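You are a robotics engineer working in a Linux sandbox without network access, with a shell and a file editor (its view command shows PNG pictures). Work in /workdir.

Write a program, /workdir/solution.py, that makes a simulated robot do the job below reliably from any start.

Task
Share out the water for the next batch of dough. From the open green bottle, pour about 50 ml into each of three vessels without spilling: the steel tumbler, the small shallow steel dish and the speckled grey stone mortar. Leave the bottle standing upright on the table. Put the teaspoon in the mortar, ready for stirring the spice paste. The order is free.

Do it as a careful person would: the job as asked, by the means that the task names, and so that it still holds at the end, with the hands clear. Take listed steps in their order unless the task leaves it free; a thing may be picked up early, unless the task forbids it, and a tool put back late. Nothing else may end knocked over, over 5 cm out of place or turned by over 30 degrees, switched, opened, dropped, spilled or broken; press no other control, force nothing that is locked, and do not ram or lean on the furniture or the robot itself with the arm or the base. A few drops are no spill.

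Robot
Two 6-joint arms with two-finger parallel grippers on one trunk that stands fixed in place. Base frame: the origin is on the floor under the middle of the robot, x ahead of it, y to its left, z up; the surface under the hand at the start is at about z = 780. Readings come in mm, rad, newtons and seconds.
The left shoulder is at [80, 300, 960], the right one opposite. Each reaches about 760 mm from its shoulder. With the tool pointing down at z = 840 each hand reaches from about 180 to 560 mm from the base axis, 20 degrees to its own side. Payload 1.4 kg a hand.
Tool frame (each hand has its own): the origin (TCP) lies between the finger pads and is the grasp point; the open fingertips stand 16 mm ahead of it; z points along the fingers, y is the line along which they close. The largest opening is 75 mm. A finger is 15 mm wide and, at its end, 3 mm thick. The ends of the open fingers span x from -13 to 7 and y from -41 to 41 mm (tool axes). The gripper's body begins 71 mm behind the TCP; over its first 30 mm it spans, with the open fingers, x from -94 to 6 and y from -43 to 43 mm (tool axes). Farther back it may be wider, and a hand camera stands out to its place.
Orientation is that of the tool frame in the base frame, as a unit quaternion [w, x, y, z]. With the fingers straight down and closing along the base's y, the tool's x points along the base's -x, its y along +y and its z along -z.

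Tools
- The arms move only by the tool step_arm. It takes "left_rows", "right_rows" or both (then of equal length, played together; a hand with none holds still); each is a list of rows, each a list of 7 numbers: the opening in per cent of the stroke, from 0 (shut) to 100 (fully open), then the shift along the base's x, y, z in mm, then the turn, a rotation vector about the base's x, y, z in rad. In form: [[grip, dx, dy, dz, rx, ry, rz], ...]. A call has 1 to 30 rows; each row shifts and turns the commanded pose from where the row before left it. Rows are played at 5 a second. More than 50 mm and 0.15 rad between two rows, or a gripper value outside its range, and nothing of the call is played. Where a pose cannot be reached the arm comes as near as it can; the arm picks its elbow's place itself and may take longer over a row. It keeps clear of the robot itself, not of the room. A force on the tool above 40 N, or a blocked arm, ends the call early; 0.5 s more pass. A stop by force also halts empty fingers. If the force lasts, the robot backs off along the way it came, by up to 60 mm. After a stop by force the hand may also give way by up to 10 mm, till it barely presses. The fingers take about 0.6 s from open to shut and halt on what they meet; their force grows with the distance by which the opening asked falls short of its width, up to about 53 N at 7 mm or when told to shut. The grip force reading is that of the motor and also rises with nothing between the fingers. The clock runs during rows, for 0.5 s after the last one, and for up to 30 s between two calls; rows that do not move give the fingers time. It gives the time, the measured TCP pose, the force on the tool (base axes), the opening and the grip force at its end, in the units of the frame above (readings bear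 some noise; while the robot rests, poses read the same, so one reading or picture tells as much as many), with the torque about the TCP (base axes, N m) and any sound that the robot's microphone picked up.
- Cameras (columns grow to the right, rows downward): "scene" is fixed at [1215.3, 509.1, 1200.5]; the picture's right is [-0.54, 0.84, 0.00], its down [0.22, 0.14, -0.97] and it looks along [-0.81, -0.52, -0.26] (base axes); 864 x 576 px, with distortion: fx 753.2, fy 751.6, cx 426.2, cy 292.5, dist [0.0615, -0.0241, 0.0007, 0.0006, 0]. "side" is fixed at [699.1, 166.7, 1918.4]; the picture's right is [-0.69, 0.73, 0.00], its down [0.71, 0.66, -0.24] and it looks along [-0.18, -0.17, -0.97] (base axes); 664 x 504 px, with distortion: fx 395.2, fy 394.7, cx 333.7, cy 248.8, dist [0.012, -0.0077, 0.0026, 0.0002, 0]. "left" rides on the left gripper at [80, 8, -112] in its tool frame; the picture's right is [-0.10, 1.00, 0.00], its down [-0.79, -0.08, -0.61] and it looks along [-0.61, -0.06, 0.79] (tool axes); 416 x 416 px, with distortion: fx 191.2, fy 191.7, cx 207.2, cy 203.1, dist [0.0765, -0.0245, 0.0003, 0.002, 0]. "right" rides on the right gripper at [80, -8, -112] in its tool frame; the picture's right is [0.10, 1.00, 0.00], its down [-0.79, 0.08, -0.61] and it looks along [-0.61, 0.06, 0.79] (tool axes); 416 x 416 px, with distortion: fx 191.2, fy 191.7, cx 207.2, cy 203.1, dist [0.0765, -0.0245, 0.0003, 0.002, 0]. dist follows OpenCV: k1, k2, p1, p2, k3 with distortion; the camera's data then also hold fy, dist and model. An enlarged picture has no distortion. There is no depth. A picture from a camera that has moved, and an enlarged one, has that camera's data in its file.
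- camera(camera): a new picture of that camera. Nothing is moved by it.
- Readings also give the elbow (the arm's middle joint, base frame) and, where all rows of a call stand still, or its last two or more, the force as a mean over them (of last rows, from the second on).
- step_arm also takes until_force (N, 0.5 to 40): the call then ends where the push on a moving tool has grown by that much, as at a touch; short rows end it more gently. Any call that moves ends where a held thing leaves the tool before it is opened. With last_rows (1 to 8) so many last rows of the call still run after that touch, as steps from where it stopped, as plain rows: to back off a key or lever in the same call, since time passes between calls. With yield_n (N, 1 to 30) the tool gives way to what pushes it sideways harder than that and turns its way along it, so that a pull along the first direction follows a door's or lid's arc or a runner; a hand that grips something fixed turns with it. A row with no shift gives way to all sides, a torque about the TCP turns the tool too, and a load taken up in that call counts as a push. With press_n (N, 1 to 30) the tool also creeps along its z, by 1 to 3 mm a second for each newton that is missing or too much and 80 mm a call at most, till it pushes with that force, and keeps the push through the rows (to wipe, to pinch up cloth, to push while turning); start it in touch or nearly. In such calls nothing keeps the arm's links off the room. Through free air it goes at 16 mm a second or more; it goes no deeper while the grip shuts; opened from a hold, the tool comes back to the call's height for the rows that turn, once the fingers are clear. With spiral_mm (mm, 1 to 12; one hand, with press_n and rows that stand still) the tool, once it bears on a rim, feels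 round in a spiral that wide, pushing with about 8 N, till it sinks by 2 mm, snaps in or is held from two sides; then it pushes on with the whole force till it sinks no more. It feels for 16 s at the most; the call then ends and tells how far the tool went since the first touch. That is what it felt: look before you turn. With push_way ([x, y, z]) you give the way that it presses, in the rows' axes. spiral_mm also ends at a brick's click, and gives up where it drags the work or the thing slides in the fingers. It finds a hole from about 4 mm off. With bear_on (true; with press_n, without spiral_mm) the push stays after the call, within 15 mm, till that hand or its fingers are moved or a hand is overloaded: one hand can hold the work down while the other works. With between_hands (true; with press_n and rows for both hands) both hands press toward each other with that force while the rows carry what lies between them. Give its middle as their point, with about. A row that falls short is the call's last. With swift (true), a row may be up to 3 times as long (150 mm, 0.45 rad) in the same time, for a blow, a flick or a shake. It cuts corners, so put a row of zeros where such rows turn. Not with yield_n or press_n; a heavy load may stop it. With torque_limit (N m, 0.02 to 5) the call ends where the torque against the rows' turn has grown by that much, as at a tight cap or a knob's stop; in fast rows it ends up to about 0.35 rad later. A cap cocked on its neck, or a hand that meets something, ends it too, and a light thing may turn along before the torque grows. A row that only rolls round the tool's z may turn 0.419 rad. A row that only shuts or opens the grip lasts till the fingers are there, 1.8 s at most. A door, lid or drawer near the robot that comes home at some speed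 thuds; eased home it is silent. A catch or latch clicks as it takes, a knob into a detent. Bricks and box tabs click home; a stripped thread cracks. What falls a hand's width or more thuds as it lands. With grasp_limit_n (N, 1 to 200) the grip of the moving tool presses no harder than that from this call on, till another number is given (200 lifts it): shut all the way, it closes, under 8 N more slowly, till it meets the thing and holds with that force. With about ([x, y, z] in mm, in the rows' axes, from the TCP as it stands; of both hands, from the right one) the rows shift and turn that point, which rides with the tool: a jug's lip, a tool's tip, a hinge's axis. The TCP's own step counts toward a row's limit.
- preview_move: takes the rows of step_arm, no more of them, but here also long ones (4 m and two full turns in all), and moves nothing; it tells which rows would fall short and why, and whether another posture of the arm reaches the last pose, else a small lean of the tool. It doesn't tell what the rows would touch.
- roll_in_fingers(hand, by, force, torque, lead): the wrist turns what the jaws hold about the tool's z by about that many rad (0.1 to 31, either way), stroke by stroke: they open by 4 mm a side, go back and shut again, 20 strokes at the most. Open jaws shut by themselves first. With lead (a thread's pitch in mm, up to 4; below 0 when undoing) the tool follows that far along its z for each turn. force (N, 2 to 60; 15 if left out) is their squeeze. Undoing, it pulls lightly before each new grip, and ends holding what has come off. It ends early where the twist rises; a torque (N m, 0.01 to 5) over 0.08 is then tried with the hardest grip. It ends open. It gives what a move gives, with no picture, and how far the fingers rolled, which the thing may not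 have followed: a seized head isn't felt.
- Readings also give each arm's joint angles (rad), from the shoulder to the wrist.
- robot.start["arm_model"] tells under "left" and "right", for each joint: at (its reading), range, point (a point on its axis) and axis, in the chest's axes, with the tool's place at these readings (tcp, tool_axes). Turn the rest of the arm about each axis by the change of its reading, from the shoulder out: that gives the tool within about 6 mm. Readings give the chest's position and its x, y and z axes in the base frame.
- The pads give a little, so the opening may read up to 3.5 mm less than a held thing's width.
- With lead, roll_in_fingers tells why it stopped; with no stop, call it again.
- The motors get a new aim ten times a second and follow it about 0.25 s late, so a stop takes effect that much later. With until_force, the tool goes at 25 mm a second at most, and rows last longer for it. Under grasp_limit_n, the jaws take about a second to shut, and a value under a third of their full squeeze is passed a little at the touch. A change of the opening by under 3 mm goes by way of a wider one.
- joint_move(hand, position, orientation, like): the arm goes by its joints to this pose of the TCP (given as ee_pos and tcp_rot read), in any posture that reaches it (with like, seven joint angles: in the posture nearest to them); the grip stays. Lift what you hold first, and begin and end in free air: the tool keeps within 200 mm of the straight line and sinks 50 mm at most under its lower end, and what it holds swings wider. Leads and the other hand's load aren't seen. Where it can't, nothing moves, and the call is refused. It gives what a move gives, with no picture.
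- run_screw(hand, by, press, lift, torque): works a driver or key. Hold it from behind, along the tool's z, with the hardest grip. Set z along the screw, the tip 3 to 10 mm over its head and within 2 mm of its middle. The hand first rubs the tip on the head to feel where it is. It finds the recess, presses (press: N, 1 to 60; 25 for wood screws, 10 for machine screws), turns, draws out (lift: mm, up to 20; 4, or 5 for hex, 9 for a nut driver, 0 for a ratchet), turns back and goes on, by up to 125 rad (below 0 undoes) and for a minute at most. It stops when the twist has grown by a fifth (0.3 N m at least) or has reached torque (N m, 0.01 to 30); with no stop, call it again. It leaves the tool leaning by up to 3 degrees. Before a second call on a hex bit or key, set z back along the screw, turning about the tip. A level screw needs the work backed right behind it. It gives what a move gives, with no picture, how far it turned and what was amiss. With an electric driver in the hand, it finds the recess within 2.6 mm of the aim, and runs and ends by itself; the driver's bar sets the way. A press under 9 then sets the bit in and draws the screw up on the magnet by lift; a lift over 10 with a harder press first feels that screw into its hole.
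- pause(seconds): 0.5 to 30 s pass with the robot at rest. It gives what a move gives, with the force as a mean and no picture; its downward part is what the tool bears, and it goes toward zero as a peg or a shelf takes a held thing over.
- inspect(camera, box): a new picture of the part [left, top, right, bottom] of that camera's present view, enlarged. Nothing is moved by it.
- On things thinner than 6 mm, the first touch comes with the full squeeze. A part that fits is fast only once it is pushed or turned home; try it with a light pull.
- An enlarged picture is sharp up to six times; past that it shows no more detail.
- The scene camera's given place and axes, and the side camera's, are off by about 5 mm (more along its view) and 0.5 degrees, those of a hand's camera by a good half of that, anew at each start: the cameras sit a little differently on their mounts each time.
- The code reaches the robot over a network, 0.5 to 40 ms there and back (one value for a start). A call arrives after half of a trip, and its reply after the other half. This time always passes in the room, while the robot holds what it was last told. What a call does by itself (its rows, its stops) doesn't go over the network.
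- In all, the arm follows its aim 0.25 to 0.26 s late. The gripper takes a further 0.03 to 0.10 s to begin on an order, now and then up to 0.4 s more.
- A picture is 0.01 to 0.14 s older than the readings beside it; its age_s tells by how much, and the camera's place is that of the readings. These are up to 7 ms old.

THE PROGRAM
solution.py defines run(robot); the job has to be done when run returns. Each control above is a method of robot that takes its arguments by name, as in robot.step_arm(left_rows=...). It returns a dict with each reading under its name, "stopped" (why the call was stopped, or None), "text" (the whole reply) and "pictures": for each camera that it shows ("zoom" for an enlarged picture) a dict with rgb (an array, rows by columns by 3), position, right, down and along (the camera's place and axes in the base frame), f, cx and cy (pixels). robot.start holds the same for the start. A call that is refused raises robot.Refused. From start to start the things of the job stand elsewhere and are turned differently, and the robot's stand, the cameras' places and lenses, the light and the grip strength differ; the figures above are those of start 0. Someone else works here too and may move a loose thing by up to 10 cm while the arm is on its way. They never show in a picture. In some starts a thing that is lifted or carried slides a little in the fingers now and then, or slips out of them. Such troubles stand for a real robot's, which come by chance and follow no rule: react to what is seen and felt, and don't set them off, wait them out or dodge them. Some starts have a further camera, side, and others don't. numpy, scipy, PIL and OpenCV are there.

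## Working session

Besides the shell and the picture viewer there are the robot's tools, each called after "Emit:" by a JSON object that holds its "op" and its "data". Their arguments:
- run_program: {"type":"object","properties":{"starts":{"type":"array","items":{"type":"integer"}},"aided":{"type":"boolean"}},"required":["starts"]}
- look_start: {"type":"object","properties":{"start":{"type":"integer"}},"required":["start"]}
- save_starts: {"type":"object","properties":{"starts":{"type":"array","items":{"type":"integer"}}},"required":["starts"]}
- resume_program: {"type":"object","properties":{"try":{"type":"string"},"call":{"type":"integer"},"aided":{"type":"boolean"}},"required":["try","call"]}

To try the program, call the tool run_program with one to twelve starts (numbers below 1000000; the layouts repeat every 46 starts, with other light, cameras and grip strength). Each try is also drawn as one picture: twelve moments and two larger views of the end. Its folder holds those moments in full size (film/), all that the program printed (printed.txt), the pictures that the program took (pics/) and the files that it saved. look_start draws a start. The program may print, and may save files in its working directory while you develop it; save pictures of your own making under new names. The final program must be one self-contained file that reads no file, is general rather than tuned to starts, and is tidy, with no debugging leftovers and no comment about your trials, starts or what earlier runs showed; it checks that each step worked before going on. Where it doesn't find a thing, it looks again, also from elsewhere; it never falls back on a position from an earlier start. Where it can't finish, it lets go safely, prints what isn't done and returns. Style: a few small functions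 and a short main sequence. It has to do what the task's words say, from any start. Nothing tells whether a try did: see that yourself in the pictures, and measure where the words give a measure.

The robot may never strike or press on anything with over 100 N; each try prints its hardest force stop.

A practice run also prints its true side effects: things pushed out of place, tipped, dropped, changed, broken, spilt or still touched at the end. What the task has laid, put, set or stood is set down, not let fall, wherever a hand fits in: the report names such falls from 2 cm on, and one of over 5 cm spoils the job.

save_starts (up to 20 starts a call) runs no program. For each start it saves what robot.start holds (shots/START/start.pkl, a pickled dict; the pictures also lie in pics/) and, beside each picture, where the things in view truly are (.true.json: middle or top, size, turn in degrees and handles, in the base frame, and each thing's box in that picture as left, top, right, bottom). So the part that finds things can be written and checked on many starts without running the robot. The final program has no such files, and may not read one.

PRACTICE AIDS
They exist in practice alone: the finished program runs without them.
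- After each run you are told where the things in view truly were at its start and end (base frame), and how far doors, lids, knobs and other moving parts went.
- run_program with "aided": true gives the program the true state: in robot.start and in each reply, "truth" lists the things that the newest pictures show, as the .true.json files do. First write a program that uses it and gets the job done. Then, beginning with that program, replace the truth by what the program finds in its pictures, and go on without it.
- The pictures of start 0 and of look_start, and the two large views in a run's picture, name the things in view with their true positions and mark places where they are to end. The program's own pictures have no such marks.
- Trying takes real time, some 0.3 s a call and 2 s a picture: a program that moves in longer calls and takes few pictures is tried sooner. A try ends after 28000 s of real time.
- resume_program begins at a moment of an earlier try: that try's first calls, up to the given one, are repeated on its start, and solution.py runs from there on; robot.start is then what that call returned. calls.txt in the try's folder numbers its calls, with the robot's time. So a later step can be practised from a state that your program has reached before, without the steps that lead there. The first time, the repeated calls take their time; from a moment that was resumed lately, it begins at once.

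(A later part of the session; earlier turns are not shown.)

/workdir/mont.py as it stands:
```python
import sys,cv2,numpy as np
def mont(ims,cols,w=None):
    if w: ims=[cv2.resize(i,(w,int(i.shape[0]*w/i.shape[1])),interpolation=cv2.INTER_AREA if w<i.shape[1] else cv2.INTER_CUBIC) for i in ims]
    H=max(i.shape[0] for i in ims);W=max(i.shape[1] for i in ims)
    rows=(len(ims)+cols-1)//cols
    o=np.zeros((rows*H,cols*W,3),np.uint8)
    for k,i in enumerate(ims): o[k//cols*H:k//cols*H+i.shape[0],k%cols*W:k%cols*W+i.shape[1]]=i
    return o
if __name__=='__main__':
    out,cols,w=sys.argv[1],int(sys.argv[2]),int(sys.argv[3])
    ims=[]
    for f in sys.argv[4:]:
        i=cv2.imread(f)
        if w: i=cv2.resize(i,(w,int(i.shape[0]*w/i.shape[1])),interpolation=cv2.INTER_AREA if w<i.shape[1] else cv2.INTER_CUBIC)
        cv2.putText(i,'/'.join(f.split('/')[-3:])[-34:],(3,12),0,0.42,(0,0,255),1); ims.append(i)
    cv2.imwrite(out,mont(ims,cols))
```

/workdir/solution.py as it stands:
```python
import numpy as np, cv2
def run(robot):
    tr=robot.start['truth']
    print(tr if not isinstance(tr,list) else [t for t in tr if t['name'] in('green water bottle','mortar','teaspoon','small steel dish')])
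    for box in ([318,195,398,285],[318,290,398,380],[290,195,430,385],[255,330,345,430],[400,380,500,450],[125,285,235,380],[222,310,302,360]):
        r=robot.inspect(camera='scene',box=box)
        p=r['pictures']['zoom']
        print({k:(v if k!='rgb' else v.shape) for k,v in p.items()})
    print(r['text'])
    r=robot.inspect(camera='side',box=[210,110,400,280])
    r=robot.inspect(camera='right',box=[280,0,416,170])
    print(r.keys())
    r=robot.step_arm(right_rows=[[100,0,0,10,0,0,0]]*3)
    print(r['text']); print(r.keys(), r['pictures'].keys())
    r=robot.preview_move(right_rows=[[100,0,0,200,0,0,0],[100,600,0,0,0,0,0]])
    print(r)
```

View /workdir/v/a.png

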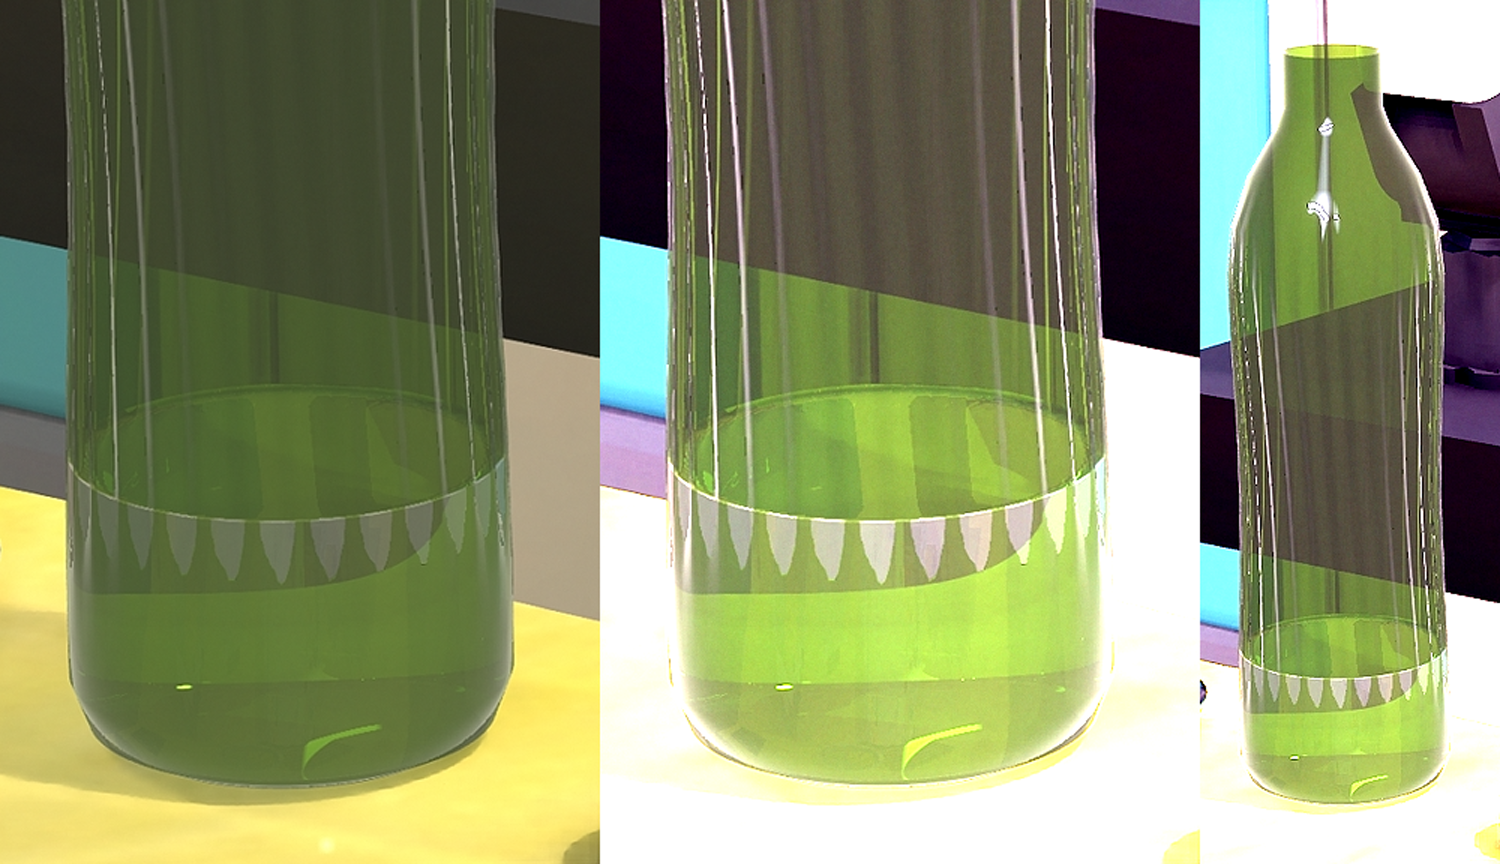

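```bash
cd /workdir; cat > prof.py <<'E'
import cv2,json,numpy as np
def load(f):
    c=json.load(open(f+'.json')); c['rgb']=cv2.imread(f+'.png')[...,::-1]; return c
def proj(c,P):
    R=np.array([c['right'],c['down'],c['along']]); q=(P-np.array(c['position']))@R.T
    return np.stack([c['f']*q[...,0]/q[...,2]+c['cx'],c['f']*q[...,1]/q[...,2]+c['cy']],-1)
def rect(c,xy,w,z0,z1,s):
    v=np.array(xy)-np.array(c['position'][:2]); v/=np.linalg.norm(v); r=np.array([v[1],-v[0],0])
    u,z=np.meshgrid(np.arange(-w,w,1/s),np.arange(z1,z0,-1/s))
    P=np.array([*xy,780.])+u[...,None]*r+z[...,None]*np.array([0,0,1.])
    p=proj(c,P).astype(np.float32)
    return cv2.remap(c['rgb'],p[...,0],p[...,1],cv2.INTER_CUBIC)
if __name__=='__main__':
    d='runs/003_start0/pics/'
    ims=[rect(load(d+f'00{k}_zoom'),(320,-188),60,-30,280,4) for k in (1,2)]
    im=np.maximum(*ims)
    for z in range(270,-30,-10):
        row=im[int((280-z)*4)-1:int((280-z)*4)+2].astype(float).mean(0)
        g=(row[:,1]-np.maximum(row[:,0],row[:,2]))/(row[:,1]+10)
        e=np.linalg.norm(np.gradient(row,axis=0),axis=1)
        pk=[(round(i/4-60,1),int(e[i])) for i in range(1,len(e)-1) if e[i]>7 and e[i]>=e[i-1] and e[i]>e[i+1]]
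        print(z,pk[:4],pk[-4:])
        cv2.putText(im,str(z),(0,int((280-z)*4)),0,.4,(255,0,0))
    cv2.imwrite('v/a.png',im[...,::-1])
E
python3 prof.py
```

```text
270 [] []
260 [(-25.0, 7), (-23.8, 7), (-21.8, 82), (-7.2, 32)] [(30.8, 19), (32.0, 9), (36.8, 7), (38.0, 15)]
250 [(-25.0, 7), (-24.0, 7), (-21.8, 80), (-17.8, 34)] [(-2.5, 31), (7.0, 11), (15.0, 34), (40.0, 9)]
240 [(-25.0, 7), (-21.8, 83), (-17.8, 42), (-4.0, 7)] [(14.8, 31), (47.0, 8), (58.0, 98), (58.8, 10)]
230 [(-23.2, 7), (-21.8, 84), (-19.2, 28), (-18.5, 26)] [(16.2, 130), (19.2, 14), (38.8, 17), (48.5, 22)]
220 [(-24.2, 39), (-23.5, 23), (-22.8, 16), (-5.5, 14)] [(21.0, 107), (21.8, 9), (41.2, 10), (51.0, 29)]
210 [(-30.0, 26), (-29.5, 21), (-28.8, 12), (-27.5, 7)] [(25.5, 15), (26.2, 21), (27.0, 90), (53.5, 27)]
200 [(-33.8, 30), (-33.2, 16), (-31.8, 21), (-22.0, 8)] [(29.5, 11), (30.0, 20), (30.8, 86), (56.5, 22)]
190 [(-36.5, 21), (-35.8, 38), (-35.2, 53), (-33.5, 8)] [(34.0, 20), (35.2, 8), (36.2, 9), (36.8, 14)]
180 [(-37.8, 34), (-37.0, 7), (-35.8, 30), (-34.0, 15)] [(34.5, 52), (54.2, 22), (57.5, 26), (58.0, 14)]
170 [(-38.2, 38), (-37.5, 19), (-36.2, 8), (-35.5, 11)] [(55.0, 16), (55.5, 15), (57.2, 21), (59.5, 8)]
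160 [(-38.0, 42), (-36.2, 13), (-35.8, 19), (-34.8, 12)] [(33.2, 26), (34.0, 22), (34.5, 41), (57.0, 17)]
150 [(-49.8, 14), (-49.0, 14), (-37.8, 34), (-37.2, 22)] [(33.2, 9), (34.2, 28), (56.0, 8), (56.8, 18)]
140 [(-37.2, 14), (-36.8, 16), (-35.8, 16), (-35.2, 13)] [(44.2, 11), (50.8, 12), (52.2, 16), (52.8, 27)]
130 [(-37.0, 65), (-36.5, 28), (-35.8, 7), (-34.2, 17)] [(31.5, 11), (32.0, 20), (32.5, 19), (33.5, 26)]
120 [(-36.8, 66), (-36.2, 33), (-33.8, 21), (-33.2, 30)] [(19.5, 8), (20.5, 10), (25.0, 22), (25.5, 22)]
110 [(-36.8, 55), (-36.0, 16), (-35.0, 7), (-34.5, 18)] [(31.0, 10), (31.5, 22), (32.2, 22), (32.8, 65)]
100 [(-36.5, 66), (-36.0, 33), (-33.2, 20), (-32.8, 20)] [(31.0, 9), (31.5, 7), (32.0, 15), (32.5, 43)]
90 [(-36.8, 79), (-36.2, 35), (-35.8, 10), (-35.0, 8)] [(29.2, 21), (30.0, 13), (31.5, 26), (32.8, 63)]
80 [(-41.5, 7), (-40.5, 14), (-40.0, 16), (-38.8, 9)] [(29.5, 26), (30.0, 10), (31.8, 23), (32.8, 62)]
70 [(-37.2, 22), (-36.2, 8), (-35.8, 7), (-34.2, 10)] [(30.0, 14), (31.2, 7), (32.2, 15), (33.2, 60)]
60 [(-37.8, 27), (-36.5, 15), (-35.8, 8), (-34.5, 28)] [(40.8, 16), (41.5, 27), (42.5, 32), (43.2, 12)]
50 [(-38.2, 18), (-37.0, 17), (-36.5, 14), (-35.2, 13)] [(31.5, 23), (32.2, 8), (33.0, 23), (33.8, 64)]
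40 [(-53.5, 31), (-52.5, 32), (-51.8, 24), (-38.2, 35)] [(31.8, 53), (32.5, 20), (33.2, 14), (34.0, 44)]
30 [(-59.2, 10), (-58.5, 11), (-57.5, 9), (-55.5, 16)] [(32.2, 51), (32.8, 52), (33.5, 22), (34.2, 24)]
20 [(-59.0, 7), (-58.2, 51), (-56.2, 27), (-55.5, 29)] [(-35.0, 8), (32.2, 15), (34.0, 19), (34.5, 37)]
10 [(-59.0, 8), (-58.2, 9), (-57.2, 55), (-56.5, 36)] [(34.5, 51), (56.2, 10), (57.0, 15), (57.8, 12)]
0 [(-55.2, 23), (-54.8, 45), (-54.2, 19), (-37.5, 28)] [(-37.5, 28), (-36.5, 26), (31.8, 26), (32.8, 37)]
-10 [(-55.8, 7), (-29.0, 17), (-28.2, 19), (-27.2, 11)] [(22.8, 15), (24.0, 20), (27.2, 24), (52.5, 86)]
-20 [(-57.0, 7), (-55.5, 7), (51.2, 159), (52.0, 41)] [(54.8, 12), (56.0, 15), (57.0, 11), (58.5, 8)]
```

View /workdir/v/a.png

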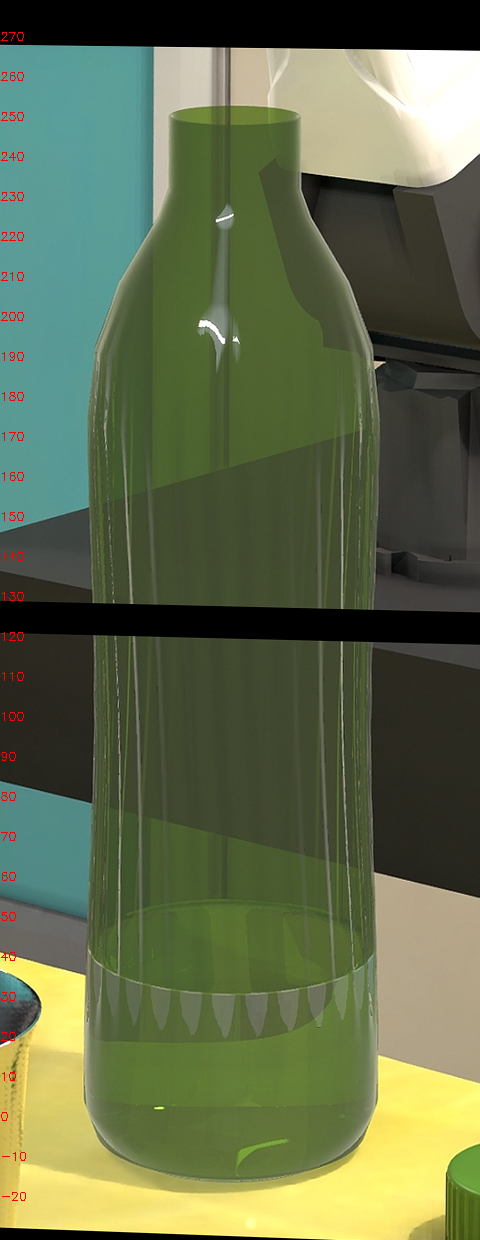

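```bash
cd /workdir; mkdir -p dev; cat > dev/kin.py <<'E'
import numpy as np, cv2, time
from scipy.spatial.transform import Rotation as Rot
UP = np.array([0., 0., 1.])
def unit(v):
    v=np.asarray(v,float); return v/np.linalg.norm(v,axis=-1,keepdims=True)
def rotvec(v): return Rot.from_rotvec(v).as_matrix()
def from_quat(q): return Rot.from_quat([q[1],q[2],q[3],q[0]]).as_matrix()
def to_quat(R):
    q=Rot.from_matrix(R).as_quat(); return [q[3],q[0],q[1],q[2]]
UPPER,FORE,BEND,WRIST,AHEAD,ASIDE=264.,252.3,0.2405,74.,166.6,43.3
LIM=np.array([[-2.58,3.02],[-1.536,2.059],[.035,3.054],[-1.536,1.536],[.035,3.107],[-2.059,2.059]])
def fk(hand,q):
    """q (...,6) in right-arm convention; returns shoulder, elbow, j4, wrist, tcp, R"""
    s=1. if hand=='right' else -1.
    q=np.asarray(q,float)
    a=s*q[...,0]; z0=np.zeros_like(a)
    e=np.stack([np.cos(a),np.sin(a),z0],-1); n=np.stack([-np.sin(a),np.cos(a),z0],-1)
    d=lambda t: np.sin(t)[...,None]*e+np.cos(t)[...,None]*UP
    sh=np.array([60,-300*s,960.])+20*e
    el=sh+UPPER*d(q[...,1]); j4=el+FORE*d(q[...,1]+q[...,2]-BEND)
    t=q[...,1]+q[...,2]+q[...,3]
    w=j4+WRIST*d(t)
    x0=d(t+np.pi/2)
    b=(s*(q[...,4]-np.pi/2))[...,None]; c=(s*q[...,5])[...,None]
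    z=np.cos(b)*d(t)-np.sin(b)*n; y0=np.cos(b)*n+np.sin(b)*d(t)
    x=np.cos(c)*x0+np.sin(c)*y0; y=np.cos(c)*y0-np.sin(c)*x0
    return sh,el,j4,w,w+AHEAD*z+ASIDE*x,np.stack([x,y,z],-1)
def ik(hand,p,R,flip=1):
    s=1. if hand=='right' else -1.
    x,z=R[...,0],R[...,2]
    w=p-AHEAD*z-ASIDE*x-np.array([60,-300*s,960.])
    a=np.arctan2(w[...,1],w[...,0]); z0=np.zeros_like(a)
    e=np.stack([np.cos(a),np.sin(a),z0],-1); n=np.stack([-np.sin(a),np.cos(a),z0],-1)
    dot=lambda u,v:(u*v).sum(-1)
    b=-np.arcsin(np.clip(dot(z,n),-1,1))
    t=np.arctan2(dot(z,e),z[...,2]); t=np.where(t<-1,t+2*np.pi,t)
    d=lambda t: np.sin(t)[...,None]*e+np.cos(t)[...,None]*UP
    x0=d(t+np.pi/2); y0=np.cos(b)[...,None]*n+np.sin(b)[...,None]*d(t)
    c=np.arctan2(dot(x,y0),dot(x,x0))
    r=dot(w,e)-20-WRIST*np.sin(t); h=w[...,2]-WRIST*np.cos(t)
    k=(r*r+h*h-UPPER**2-FORE**2)/(2*UPPER*FORE)
    g=np.arccos(np.clip(k,-1,1))
    q2=np.arctan2(r,h)-np.arctan2(FORE*np.sin(g),UPPER+FORE*np.cos(g))
    q=np.stack([s*a,q2,g+BEND,t-q2-g-BEND,np.pi/2+s*b,s*c],-1)
    m=np.minimum(np.minimum(q-LIM[:,0],LIM[:,1]-q).min(-1),np.where(k<1,g,1-k))
    return q,m
E
python3 - <<'E'
import sys; sys.path.insert(0,'dev')
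from kin import *
import pickle
for s in (0,6,16):
  d=pickle.load(open(f'shots/{s}/start.pkl','rb'))
  for h in ('left','right'):
    M=d['arm_model'][h]
    rng=np.random.default_rng(0)
    for k in range(2):
        q=np.array(M['at'])+rng.normal(0,.5,7)*k; q[2]=0
        p=np.array(M['tcp']); R=np.array(M['tool_axes']).T
        for j in range(6,-1,-1):
            G=rotvec(np.array(M['axis'][j])*(q[j]-M['at'][j])); c=np.array(M['point'][j])
            p=c+G@(p-c); R=G@R
        p=p+[0,0,960]
        q6=np.delete(q,2); o=fk(h,q6)
        print(s,h,np.round(o[4]-p,1),np.round(np.abs(o[5]-R).max(),4),np.round(ik(h,p,R)[0]-q6,3))
E
```

```text
0 left [ 0.8 -0.  -0.2] 0.0001 [-0.    -0.003  0.004 -0.001  0.     0.   ]
0 left [ 0.4 -0.5  0.5] 0.0001 [-0.001 -0.003  0.005 -0.001 -0.001 -0.002]
0 right [ 0.8  0.  -0.2] 0.0001 [-0.    -0.003  0.004 -0.001  0.    -0.   ]
0 right [0.3 0.5 0.6] 0.0001 [-0.001 -0.003  0.005 -0.001 -0.    -0.002]
6 left [ 0.8 -0.  -0.3] 0.0001 [-0.    -0.003  0.004 -0.001 -0.    -0.   ]
6 left [ 0.4 -0.6  0.5] 0.0001 [-0.001 -0.003  0.005  0.    -0.001 -0.002]
6 right [ 0.8  0.  -0.3] 0.0 [-0.    -0.005  0.007 -0.003  0.    -0.   ]
6 right [0.4 0.6 0.4] 0.0 [-0.001 -0.006  0.013 -0.005 -0.001 -0.002]
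16 left [ 0.8  0.  -0.2] 0.0 [ 0.    -0.003  0.004 -0.001  0.     0.   ]
16 left [ 0.4 -0.6  0.5] 0.0001 [-0.001 -0.003  0.005 -0.    -0.001 -0.002]
16 right [ 0.7  0.  -0.3] 0.0002 [-0.001 -0.003  0.003 -0.     0.    -0.001]
16 right [0.3 0.5 0.6] 0.0001 [-0.001 -0.002  0.004  0.001 -0.001 -0.003]
```

```bash
cd /workdir; sed -i 's/74.,166.6,43.3/74.,166.4,44.1/' dev/kin.py; cat > dev/e1.py <<'E'
def run(robot):
    def show(tag,r):
        print(tag,r['t'],r['right_ee_pos'],np.round(Rot.from_matrix(from_quat(r['right_tcp_rot'])@np.diag([-1,1,-1])).as_rotvec(),3),r['right_joint angles'],r['right_force'],r['stopped'])
    show('s',robot.start)
    S=lambda rows,**k: robot.step_arm(right_rows=rows,**k)
    show('z',S([[100,0,0,0,0,0,0]]*2))
    show('z',S([[100,0,0,0,0,0,0]]*2))
    show('up100',S([[100,0,0,20,0,0,0]]*5))
    show('z',S([[100,0,0,0,0,0,0]]*2))
    show('p',robot.pause(seconds=2))
    for k in range(5): show('dn3',S([[100,0,0,-3,0,0,0]]))
    for k in range(5): show('up3',S([[100,0,0,3,0,0,0]]))
    for k in range(5): show('y3',S([[100,0,-3,0,0,0,0]]))
    for k in range(6): show('rz',S([[100,0,0,0,0,0,0.005]]))
    for k in range(6): show('ry',S([[100,0,0,0,0,0.005,0]]))
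    for k in range(6): show('rx',S([[100,0,0,0,0.005,0,0]]))
    r=robot.joint_move(hand='right',position=[400,-350,1100],orientation=to_quat(rotvec([0,-.8,0])@np.diag([-1,1,-1])))
    show('jm',r); print(r['text'])
    show('z',S([[100,0,0,0,0,0,0]]*2))
    r=robot.camera(camera='right'); print(r['text'],r.keys())
E
cat dev/kin.py dev/e1.py > solution.py
```

```text
(no output)
```

Emit:
{"op": "run_program", "data": {"starts": [22]}}

```text
start 22: the program ran to its end; ended at 32 s after 41 calls; force stops 0; side effects: none; picture: runs/004_start22/film.png
truly, at the start (base frame, mm): green water bottle middle [465.0, -183.0, 907.0], turned 83.0 degrees; steel tumbler middle [604.0, -217.0, 828.0], turned -158.0 degrees; small steel dish middle [445.0, 56.0, 795.0], turned -24.0 degrees; mortar middle [473.0, -440.0, 825.0], turned -127.0 degrees; work table top [805.0, 300.0, 780.0], turned -90.0 degrees; teaspoon middle [296.0, -300.0, 787.0], turned -121.0 degrees; bottle cap middle [330.0, -90.0, 789.0], turned -90.0 degrees; striped board middle [672.0, 309.0, 788.0], turned -73.0 degrees; hanging ring middle [622.0, 463.0, 785.0], turned to -0.4 degrees (shut -1.0, open 100.0); dough strand middle [710.0, 305.0, 798.0]; kitchen scale tare button middle [654.0, -505.0, 799.0], slid to -0.0 (shut 0.0, open 2.0); kitchen scale middle [740.0, -450.0, 789.0], turned -90.0 degrees; dough scrap middle [726.0, 34.0, 794.0]; dough lump middle [780.0, 88.0, 812.0]; dough ring middle [824.0, 369.0, 786.0]; dough ring middle [828.0, 344.0, 786.0]
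truly, at the end (base frame, mm): green water bottle middle [465.0, -183.0, 907.0], turned 83.0 degrees; steel tumbler middle [604.0, -217.0, 828.0], turned -158.0 degrees; small steel dish middle [445.0, 56.0, 795.0], turned -24.0 degrees; mortar middle [473.0, -440.0, 825.0], turned -127.0 degrees; work table top [805.0, 300.0, 780.0], turned -90.0 degrees; teaspoon middle [296.0, -300.0, 787.0], turned -121.0 degrees; striped board middle [672.0, 309.0, 788.0], turned -73.0 degrees; hanging ring middle [622.0, 463.0, 785.0], turned to -0.4 degrees (shut -1.0, open 100.0); dough strand middle [710.0, 305.0, 798.0]; bottle cap middle [330.0, -90.0, 789.0], turned -90.0 degrees; dough scrap middle [726.0, 34.0, 794.0]; kitchen scale tare button middle [654.0, -505.0, 799.0], slid to -0.0 (shut 0.0, open 2.0); dough lump middle [780.0, 88.0, 812.0]; dough ring middle [824.0, 369.0, 786.0]; dough ring middle [828.0, 344.0, 786.0]; dough ring middle [822.0, 393.0, 786.0]
truly, parts that move: hanging ring turns from -1 (shut) to 100 (open) degrees: -0.4 at the start, -0.4 to -0.4 on the way, -0.4 at the end; kitchen scale tare button slides from 0 (shut) to 2 (open) mm: -0 at the start, -0 to -0 on the way, -0 at the end
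.0] None
ry 22.5 [392.6, -313.3, 982.8] [0.004 0.024 0.03 ] [-0.033, 0.436, 0.0, 1.285, 1.445, 1.566, -0.065] [-1.9, 0.2, -2.9] None
ry 23.2 [392.7, -313.3, 982.8] [0.004 0.024 0.03 ] [-0.033, 0.436, 0.0, 1.285, 1.445, 1.567, -0.065] [-1.9, 0.6, -1.2] None
ry 23.9 [392.8, -313.2, 984.3] [0.004 0.024 0.03 ] [-0.033, 0.436, 0.0, 1.278, 1.45, 1.567, -0.065] [-3.6, 0.3, -2.6] None
ry 24.6 [392.8, -313.8, 986.3] [0.006 0.028 0.03 ] [-0.035, 0.442, 0.0, 1.264, 1.464, 1.566, -0.065] [-2.4, 0.6, -0.7] None
ry 25.3 [392.9, -313.8, 986.3] [0.006 0.026 0.03 ] [-0.035, 0.442, 0.0, 1.264, 1.463, 1.566, -0.065] [-2.7, -0.2, -1.1] None
ry 26.0 [392.8, -313.9, 986.3] [0.006 0.034 0.032] [-0.035, 0.449, 0.0, 1.255, 1.471, 1.567, -0.066] [-4.0, 0.7, -0.9] None
rx 26.7 [392.9, -314.0, 986.3] [0.004 0.034 0.032] [-0.035, 0.449, 0.0, 1.255, 1.473, 1.567, -0.066] [-4.1, 0.5, -1.6] None
rx 27.5 [393.0, -313.6, 986.2] [0.012 0.036 0.032] [-0.037, 0.45, 0.0, 1.251, 1.475, 1.562, -0.068] [-8.6, 1.6, -3.5] None
rx 28.2 [393.1, -313.9, 986.2] [0.016 0.038 0.032] [-0.04, 0.454, 0.0, 1.25, 1.477, 1.555, -0.072] [-4.6, 0.8, -2.8] None
rx 28.9 [393.2, -313.9, 986.2] [0.016 0.038 0.032] [-0.04, 0.454, 0.0, 1.25, 1.477, 1.557, -0.07] [-5.2, 1.5, -2.9] None
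rx 29.6 [393.2, -313.8, 986.2] [0.026 0.036 0.036] [-0.042, 0.454, 0.0, 1.248, 1.477, 1.548, -0.079] [-5.4, 0.9, -2.8] None
rx 30.3 [393.3, -313.9, 986.2] [0.03  0.036 0.034] [-0.045, 0.454, 0.0, 1.248, 1.477, 1.543, -0.08] [-4.3, 2.1, -1.8] None
jm 31.4 [401.7, -349.9, 1101.1] [-0.006 -0.806  0.   ] [-0.192, -0.208, 0.0, 1.691, 0.862, 1.438, -0.136] [1.2, 1.4, 0.9] None
t: 31.4
left_ee_pos: [397.3, 300.4, 886.7]
left_tcp_rot: [0.002, 0.001, 1.0, -0.003]
left_force: [0.3, -0.8, -0.2]
left_ft_torque: [-0.02, -0.01, -0.01]
left_opening: 75.0
left_gripper_force: 0.1
left_joint angles: [-0.003, 0.463, 0.0, 1.625, 1.051, 1.564, -0.005]
left_elbow: [197.5, 300.9, 1194.1]
right_ee_pos: [401.7, -349.9, 1101.1]
right_tcp_rot: [0.392, 0.0, 0.92, -0.003]
right_force: [1.2, 1.4, 0.9]
right_ft_torque: [-0.01, -0.01, -0.07]
right_opening: 75.2
right_gripper_force: 0.0
right_joint angles: [-0.192, -0.208, 0.0, 1.691, 0.862, 1.438, -0.136]
right_elbow: [26.2, -291.7, 1217.1]
chest position: [-0.0, 0.1, 959.9]
chest axes: [[1.0, 0.0, 0.0], [0.0, 1.0, 0.0], [0.0, 0.0, 1.0]]
z 32.4 [401.7, -350.1, 1101.2] [-0.004 -0.806  0.   ] [-0.192, -0.208, 0.0, 1.691, 0.862, 1.436, -0.136] [1.2, 0.4, 0.2] None
taken dict_keys(['stopped', 'text', 'taken', 'pictures'])
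```

```bash
cd /workdir; cat $(ls -d runs/* | tail -1)/printed.txt | head -42
```

```text
s 0.0 [394.1, -299.0, 885.0] [0.006 0.01  0.006] [0.002, 0.466, 0.0, 1.63, 1.056, 1.566, -0.003] [-0.8, 0.2, 0.9] None
z 1.1 [394.0, -298.9, 885.0] [0.006 0.01  0.006] [0.002, 0.466, 0.0, 1.63, 1.056, 1.566, -0.003] [0.1, -0.4, -0.4] None
z 2.0 [394.0, -298.9, 885.0] [0.006 0.01  0.006] [0.002, 0.466, 0.0, 1.63, 1.056, 1.566, -0.003] [0.4, -0.3, 0.2] None
up100 3.5 [393.7, -299.2, 980.1] [0.006 0.024 0.006] [0.0, 0.436, 0.0, 1.295, 1.435, 1.566, -0.003] [-3.1, 1.0, -3.3] None
z 4.4 [393.8, -299.3, 980.1] [0.006 0.022 0.006] [0.0, 0.436, 0.0, 1.295, 1.433, 1.566, -0.003] [-0.3, -0.1, -1.9] None
p 7.0 [393.9, -299.3, 980.3] [0.006 0.022 0.006] [0.0, 0.436, 0.0, 1.293, 1.433, 1.566, -0.003] [-0.9, 0.3, -3.0] None
dn3 7.7 [394.9, -299.3, 980.1] [0.006 0.018 0.004] [0.0, 0.436, 0.0, 1.295, 1.428, 1.566, -0.003] [3.1, 0.2, 0.5] None
dn3 8.3 [395.4, -299.1, 978.4] [0.006 0.016 0.006] [0.0, 0.436, 0.0, 1.302, 1.421, 1.566, -0.003] [3.2, -0.3, 2.4] None
dn3 9.1 [394.6, -299.1, 974.5] [0.006 0.02  0.006] [0.0, 0.436, 0.0, 1.318, 1.408, 1.566, -0.003] [4.8, -1.1, 2.4] None
dn3 9.8 [394.5, -299.0, 971.4] [0.006 0.02  0.006] [0.002, 0.435, 0.0, 1.332, 1.396, 1.566, -0.003] [5.7, -0.7, 2.0] None
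dn3 10.5 [394.5, -298.9, 968.6] [0.006 0.02  0.006] [0.002, 0.435, 0.0, 1.342, 1.384, 1.566, -0.003] [4.4, 0.0, 1.8] None
up3 11.2 [394.1, -298.9, 968.8] [0.006 0.022 0.006] [0.002, 0.435, 0.0, 1.342, 1.388, 1.566, -0.003] [0.7, -0.3, -0.9] None
up3 11.9 [393.0, -299.1, 970.5] [0.006 0.026 0.004] [0.002, 0.435, 0.0, 1.335, 1.398, 1.566, -0.003] [-0.7, -0.3, -1.0] None
up3 12.6 [393.4, -299.0, 974.3] [0.006 0.024 0.006] [0.0, 0.435, 0.0, 1.321, 1.41, 1.566, -0.003] [-3.0, 0.6, -3.1] None
up3 13.3 [393.7, -299.0, 977.3] [0.006 0.022 0.006] [0.0, 0.436, 0.0, 1.307, 1.421, 1.566, -0.003] [-1.1, -0.5, -3.3] None
up3 14.0 [394.1, -299.0, 981.5] [0.006 0.02  0.006] [0.0, 0.436, 0.0, 1.288, 1.436, 1.566, -0.003] [-2.3, 0.8, -2.3] None
y3 14.7 [394.2, -300.3, 981.6] [0.006 0.02  0.004] [-0.003, 0.436, 0.0, 1.288, 1.436, 1.566, -0.007] [-0.2, 0.4, -0.8] None
y3 15.4 [394.1, -304.0, 981.9] [0.006 0.02  0.002] [-0.012, 0.436, 0.0, 1.288, 1.436, 1.566, -0.014] [0.7, 0.7, -0.7] None
y3 16.1 [394.1, -307.1, 982.1] [0.006 0.02  0.002] [-0.021, 0.436, 0.0, 1.288, 1.436, 1.566, -0.023] [-1.3, 0.3, -1.1] None
y3 16.8 [394.1, -309.4, 981.8] [0.006 0.02  0.004] [-0.026, 0.436, 0.0, 1.288, 1.436, 1.566, -0.03] [0.2, 0.7, -1.5] None
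y3 17.5 [394.1, -312.7, 982.0] [0.006 0.02  0.002] [-0.035, 0.436, 0.0, 1.288, 1.436, 1.566, -0.038] [-1.7, 0.2, -1.7] None
rz 18.2 [394.1, -312.7, 982.1] [0.006 0.02  0.002] [-0.035, 0.436, 0.0, 1.288, 1.436, 1.566, -0.037] [0.4, 0.1, -1.4] None
rz 18.9 [394.2, -312.7, 982.1] [0.006 0.02  0.006] [-0.035, 0.436, 0.0, 1.288, 1.436, 1.567, -0.04] [-0.7, 1.0, -1.0] None
rz 19.6 [394.1, -312.5, 982.1] [0.006 0.018 0.01 ] [-0.033, 0.436, 0.0, 1.288, 1.436, 1.567, -0.044] [1.7, 0.8, -0.1] None
rz 20.3 [394.2, -312.7, 982.2] [0.004 0.018 0.02 ] [-0.033, 0.435, 0.0, 1.288, 1.436, 1.567, -0.052] [4.7, 0.7, 2.3] None
rz 21.0 [394.2, -312.8, 982.1] [0.004 0.018 0.02 ] [-0.033, 0.435, 0.0, 1.288, 1.436, 1.567, -0.054] [2.8, 0.0, -0.2] None
rz 21.7 [394.2, -312.6, 982.1] [0.004 0.018 0.03 ] [-0.031, 0.435, 0.0, 1.288, 1.436, 1.567, -0.061] [2.6, 0.4, 0.0] None
ry 22.5 [392.6, -313.3, 982.8] [0.004 0.024 0.03 ] [-0.033, 0.436, 0.0, 1.285, 1.445, 1.566, -0.065] [-1.9, 0.2, -2.9] None
ry 23.2 [392.7, -313.3, 982.8] [0.004 0.024 0.03 ] [-0.033, 0.436, 0.0, 1.285, 1.445, 1.567, -0.065] [-1.9, 0.6, -1.2] None
ry 23.9 [392.8, -313.2, 984.3] [0.004 0.024 0.03 ] [-0.033, 0.436, 0.0, 1.278, 1.45, 1.567, -0.065] [-3.6, 0.3, -2.6] None
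ry 24.6 [392.8, -313.8, 986.3] [0.006 0.028 0.03 ] [-0.035, 0.442, 0.0, 1.264, 1.464, 1.566, -0.065] [-2.4, 0.6, -0.7] None
ry 25.3 [392.9, -313.8, 986.3] [0.006 0.026 0.03 ] [-0.035, 0.442, 0.0, 1.264, 1.463, 1.566, -0.065] [-2.7, -0.2, -1.1] None
ry 26.0 [392.8, -313.9, 986.3] [0.006 0.034 0.032] [-0.035, 0.449, 0.0, 1.255, 1.471, 1.567, -0.066] [-4.0, 0.7, -0.9] None
rx 26.7 [392.9, -314.0, 986.3] [0.004 0.034 0.032] [-0.035, 0.449, 0.0, 1.255, 1.473, 1.567, -0.066] [-4.1, 0.5, -1.6] None
rx 27.5 [393.0, -313.6, 986.2] [0.012 0.036 0.032] [-0.037, 0.45, 0.0, 1.251, 1.475, 1.562, -0.068] [-8.6, 1.6, -3.5] None
rx 28.2 [393.1, -313.9, 986.2] [0.016 0.038 0.032] [-0.04, 0.454, 0.0, 1.25, 1.477, 1.555, -0.072] [-4.6, 0.8, -2.8] None
rx 28.9 [393.2, -313.9, 986.2] [0.016 0.038 0.032] [-0.04, 0.454, 0.0, 1.25, 1.477, 1.557, -0.07] [-5.2, 1.5, -2.9] None
rx 29.6 [393.2, -313.8, 986.2] [0.026 0.036 0.036] [-0.042, 0.454, 0.0, 1.248, 1.477, 1.548, -0.079] [-5.4, 0.9, -2.8] None
rx 30.3 [393.3, -313.9, 986.2] [0.03  0.036 0.034] [-0.045, 0.454, 0.0, 1.248, 1.477, 1.543, -0.08] [-4.3, 2.1, -1.8] None
jm 31.4 [401.7, -349.9, 1101.1] [-0.006 -0.806  0.   ] [-0.192, -0.208, 0.0, 1.691, 0.862, 1.438, -0.136] [1.2, 1.4, 0.9] None
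t: 31.4
left_ee_pos: [397.3, 300.4, 886.7]
```

```bash
cd /workdir; cat >> dev/kin.py <<'E'
DOWN=np.diag([-1.,1.,-1.])
def project(cam,P):
    q=(np.asarray(P,float)-cam['position'])@np.array([cam['right'],cam['down'],cam['along']]).T
    z=np.maximum(q[...,2],1e-3); x,y=q[...,0]/z,q[...,1]/z
    if 'dist' in cam:
        k1,k2,p1,p2,_=cam['dist']; r=np.minimum(x*x+y*y,3.); g=1+k1*r+k2*r*r
        x,y=x*g+2*p1*x*y+p2*(r+2*x*x),y*g+p1*(r+2*y*y)+2*p2*x*y
    return np.stack([cam['f']*x+cam['cx'],cam.get('fy',cam['f'])*y+cam['cy']],-1)
class Arm:
    def __init__(s,robot,hand):
        s.robot,s.hand,s.last,s.grip=robot,hand,robot.start,100
        s.p,s.R=s.pose()
    def pose(s): return np.array(s.last[s.hand+'_ee_pos']),from_quat(s.last[s.hand+'_tcp_rot'])
    def follow(s,ps,Rs,mm=30,rad=.12,**kw):
        rows=[]
        for p,R in zip(ps,Rs):
            d=np.asarray(p)-s.p; w=Rot.from_matrix(R@s.R.T).as_rotvec()
            n=max(1,int(np.ceil(max(np.linalg.norm(d)/mm,np.linalg.norm(w)/rad))))
            rows+=[[s.grip,*map(float,d/n),*map(float,w/n)]]*n
            s.p,s.R=np.array(p,float),R
        for k in range(0,len(rows),30):
            s.last=s.robot.step_arm(**{s.hand+'_rows':rows[k:k+30]},**kw)
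            if s.last['stopped']:
                print('STOPPED',s.last['stopped']); s.p,s.R=s.pose(); return False
        return True
    def line(s,p,R=None,**kw): return s.follow([p],[s.R if R is None else R],**kw)
    def swing(s,p,R,**kw):
        q0,_=ik(s.hand,s.p,s.R); q1,m=ik(s.hand,np.array(p,float),R)
        if m<0: print('unreachable',p,q1,m)
        n=max(1,int(np.abs(q1-q0).max()/.07))
        o=fk(s.hand,q0+(q1-q0)*np.linspace(0,1,n+1)[1:,None])
        return s.follow(o[4],o[5],**{'mm':48,'rad':.145,**kw})
    def jaws(s,g,**kw):
        s.grip=g; s.last=s.robot.step_arm(**{s.hand+'_rows':[[g,0,0,0,0,0,0]]*3},**kw)
    def show(s,tag):
        r=s.last;h=s.hand; p,R=s.pose()
        print(tag,r['t'],p,'err',np.round(p-s.p,1),np.round(np.degrees(Rot.from_matrix(R@s.R.T).as_rotvec()),1),'open',r[h+'_opening'],r[h+'_gripper_force'],'F',r[h+'_force'],r[h+'_ft_torque'],[ (k,r[k]) for k in r if 'sound' in k or 'hear' in k])
def zoom(robot,name,cam,P,mm):
    c=project(cam,P); h=mm*cam['f']/((np.asarray(P)-cam['position'])@cam['along'])
    H,W=cam['rgb'].shape[:2]
    box=[int(max(0,c[0]-h)),int(max(0,c[1]-h)),int(min(W,c[0]+h)),int(min(H,c[1]+h))]
    if box[2]-box[0]<8 or box[3]-box[1]<8: return None
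    r=robot.inspect(camera=name,box=box)
    r['pictures']['zoom']['truth']=r.get('truth')
    return r['pictures']['zoom']
def thing(tr,name):
    return next((t for t in tr if name in t['name']),None)
E
cat > dev/e2.py <<'E'
def run(robot):
    P=robot.start['pictures']
    A=Arm(robot,'left')
    A.line([400,300,980]); A.show('a')
    zoom(robot,'scene',P['scene'],A.pose()[0]+[0,0,110],170)
    A.line([400,300,980],rotvec([0,0,np.pi/2])@DOWN);A.show('a')
    zoom(robot,'scene',P['scene'],A.pose()[0]+[0,0,110],170)
    A.jaws(0)
    zoom(robot,'scene',P['scene'],A.pose()[0]+[0,0,110],170)
    A.line([400,300,980],DOWN);A.show('a')
    zoom(robot,'scene',P['scene'],A.pose()[0]+[0,0,110],170)
    robot.camera(camera='left')
E
cat dev/kin.py dev/e2.py > solution.py
```

```text
(no output)
```

Emit:
{"op": "run_program", "data": {"starts": [4], "aided": true}}

```text
start 4: the program ran to its end; ended at 10 s after 9 calls; force stops 0; side effects: none; picture: runs/005_start4/film.png
truly, at the start (base frame, mm): green water bottle middle [308.0, -184.0, 907.0], turned 146.0 degrees; steel tumbler middle [717.0, -203.0, 828.0], turned 49.0 degrees; small steel dish middle [430.0, 145.0, 795.0], turned 39.0 degrees; mortar middle [469.0, -465.0, 825.0], turned -82.0 degrees; work table top [805.0, 350.0, 780.0], turned -90.0 degrees; teaspoon middle [334.0, -372.0, 787.0], turned -82.0 degrees; bottle cap middle [330.0, -40.0, 789.0], turned -90.0 degrees; striped board middle [672.0, 359.0, 788.0], turned -73.0 degrees; kitchen scale tare button middle [654.0, -455.0, 799.0], slid to -0.0 (shut 0.0, open 2.0); dough strand middle [710.0, 355.0, 798.0]; kitchen scale middle [740.0, -400.0, 789.0], turned -90.0 degrees; dough scrap middle [726.0,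 84.0, 794.0]; dough lump middle [780.0, 138.0, 812.0]; steel mixing bowl middle [785.0, 98.0, 821.0], turned -90.0 degrees; dough ring middle [828.0, 394.0, 786.0]
truly, at the end (base frame, mm): green water bottle middle [308.0, -184.0, 907.0], turned 146.0 degrees; steel tumbler middle [717.0, -203.0, 828.0], turned 49.0 degrees; small steel dish middle [430.0, 145.0, 795.0], turned 39.0 degrees; mortar middle [469.0, -465.0, 825.0], turned -82.0 degrees; work table top [805.0, 350.0, 780.0], turned -90.0 degrees; teaspoon middle [334.0, -372.0, 787.0], turned -82.0 degrees; bottle cap middle [330.0, -40.0, 789.0], turned -90.0 degrees; kitchen scale tare button middle [654.0, -455.0, 799.0], slid to -0.0 (shut 0.0, open 2.0); striped board middle [672.0, 359.0, 788.0], turned -73.0 degrees; hanging ring middle [622.0, 513.0, 785.0], turned to -0.4 degrees (shut -1.0, open 100.0); kitchen scale middle [740.0, -400.0, 789.0], turned -90.0 degrees; dough strand middle [710.0, 355.0, 798.0]; dough scrap middle [726.0, 84.0, 794.0]; dough lump middle [780.0, 138.0, 812.0]
truly, parts that move: kitchen scale tare button slides from 0 (shut) to 2 (open) mm: -0 at the start, -0 to -0 on the way, -0 at the end; hanging ring turns from -1 (shut) to 100 (open) degrees: -0.4 at the start, -0.4 to -0.4 on the way, -0.4 at the end
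a 1.6 [400.1 300.4 974.5] err [ 0.1  0.4 -5.5] [-0.   0.8 -0.1] open 75.0 0.1 F [-1.1, 0.1, -0.7] [-0.01, -0.04, -0.03] []
a 5.0 [400.5 298.2 977.2] err [ 0.5 -1.8 -2.8] [ 0.   0.6 -0.3] open 75.0 0.0 F [2.9, 0.0, 0.7] [-0.07, 0.02, -0.08] []
a 10.0 [399.7 301.8 982.6] err [-0.3  1.8  2.6] [-0.1 -0.3  0.6] open 0.0 45.2 F [0.0, -0.6, 0.6] [0.01, 0.03, 0.08] []
```

```bash
cd /workdir; d=$(ls -d runs/* | tail -1); ls $d/pics; cat > dev/grid.py <<'E'
import sys; sys.path.insert(0,'/workdir/dev'); sys.path.insert(0,'/workdir')
from kin import *
import json,glob
from mont import mont
def load(f):
    f=f.replace('.png','').replace('.json','')
    c=json.load(open(f+'.json')); c={k:(np.array(v) if isinstance(v,list) else v) for k,v in c.items()}
    c['rgb']=np.ascontiguousarray(cv2.imread(f+'.png')[...,::-1]); return c
def plane(c,o,u,v,ur,vr,s,step=20):
    U,V=np.meshgrid(np.arange(*ur,1/s),np.arange(*vr,1/s))
    p=project(c,np.array(o)+U[...,None]*np.array(u)+V[...,None]*np.array(v)).astype(np.float32)
    im=cv2.remap(c['rgb'],p[...,0],p[...,1],cv2.INTER_CUBIC)[...,::-1].copy()
    if step:
      for a in range(int(np.ceil(ur[0]/step))*step,int(ur[1]),step):
        x=int((a-ur[0])*s); im[::4,x]=(0,0,255); 
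        if a%(2*step)==0: cv2.putText(im,str(a),(x,10),0,.35,(0,255,255))
      for a in range(int(np.ceil(vr[0]/step))*step,int(vr[1]),step):
        y=int((a-vr[0])*s); im[y,::4]=(0,0,255); cv2.putText(im,str(a),(0,y),0,.35,(0,255,255))
    return im
E
python3 - $d <<'E'
import sys; sys.path.insert(0,'dev')
from grid import *
fs=sorted(glob.glob(sys.argv[1]+'/pics/*zoom.png'))
ims=[]
for f in fs:
    c=load(f); o=np.array([400,300,977.]); v=unit((o-c['position'])*[1,1,0]); u=np.cross(v,UP)
    ims.append(plane(c,o,u,-UP,(-130,130),(-290,40),1.8))
cv2.imwrite('v/a.png',mont(ims,4))
E
```

```text
000_left.json
000_left.png
000_right.json
000_right.png
000_scene.json
000_scene.png
000_side.json
000_side.png
002_zoom.json
002_zoom.png
004_zoom.json
004_zoom.png
007_zoom.json
007_zoom.png
009_zoom.json
009_zoom.png
011_left.json
011_left.png
```

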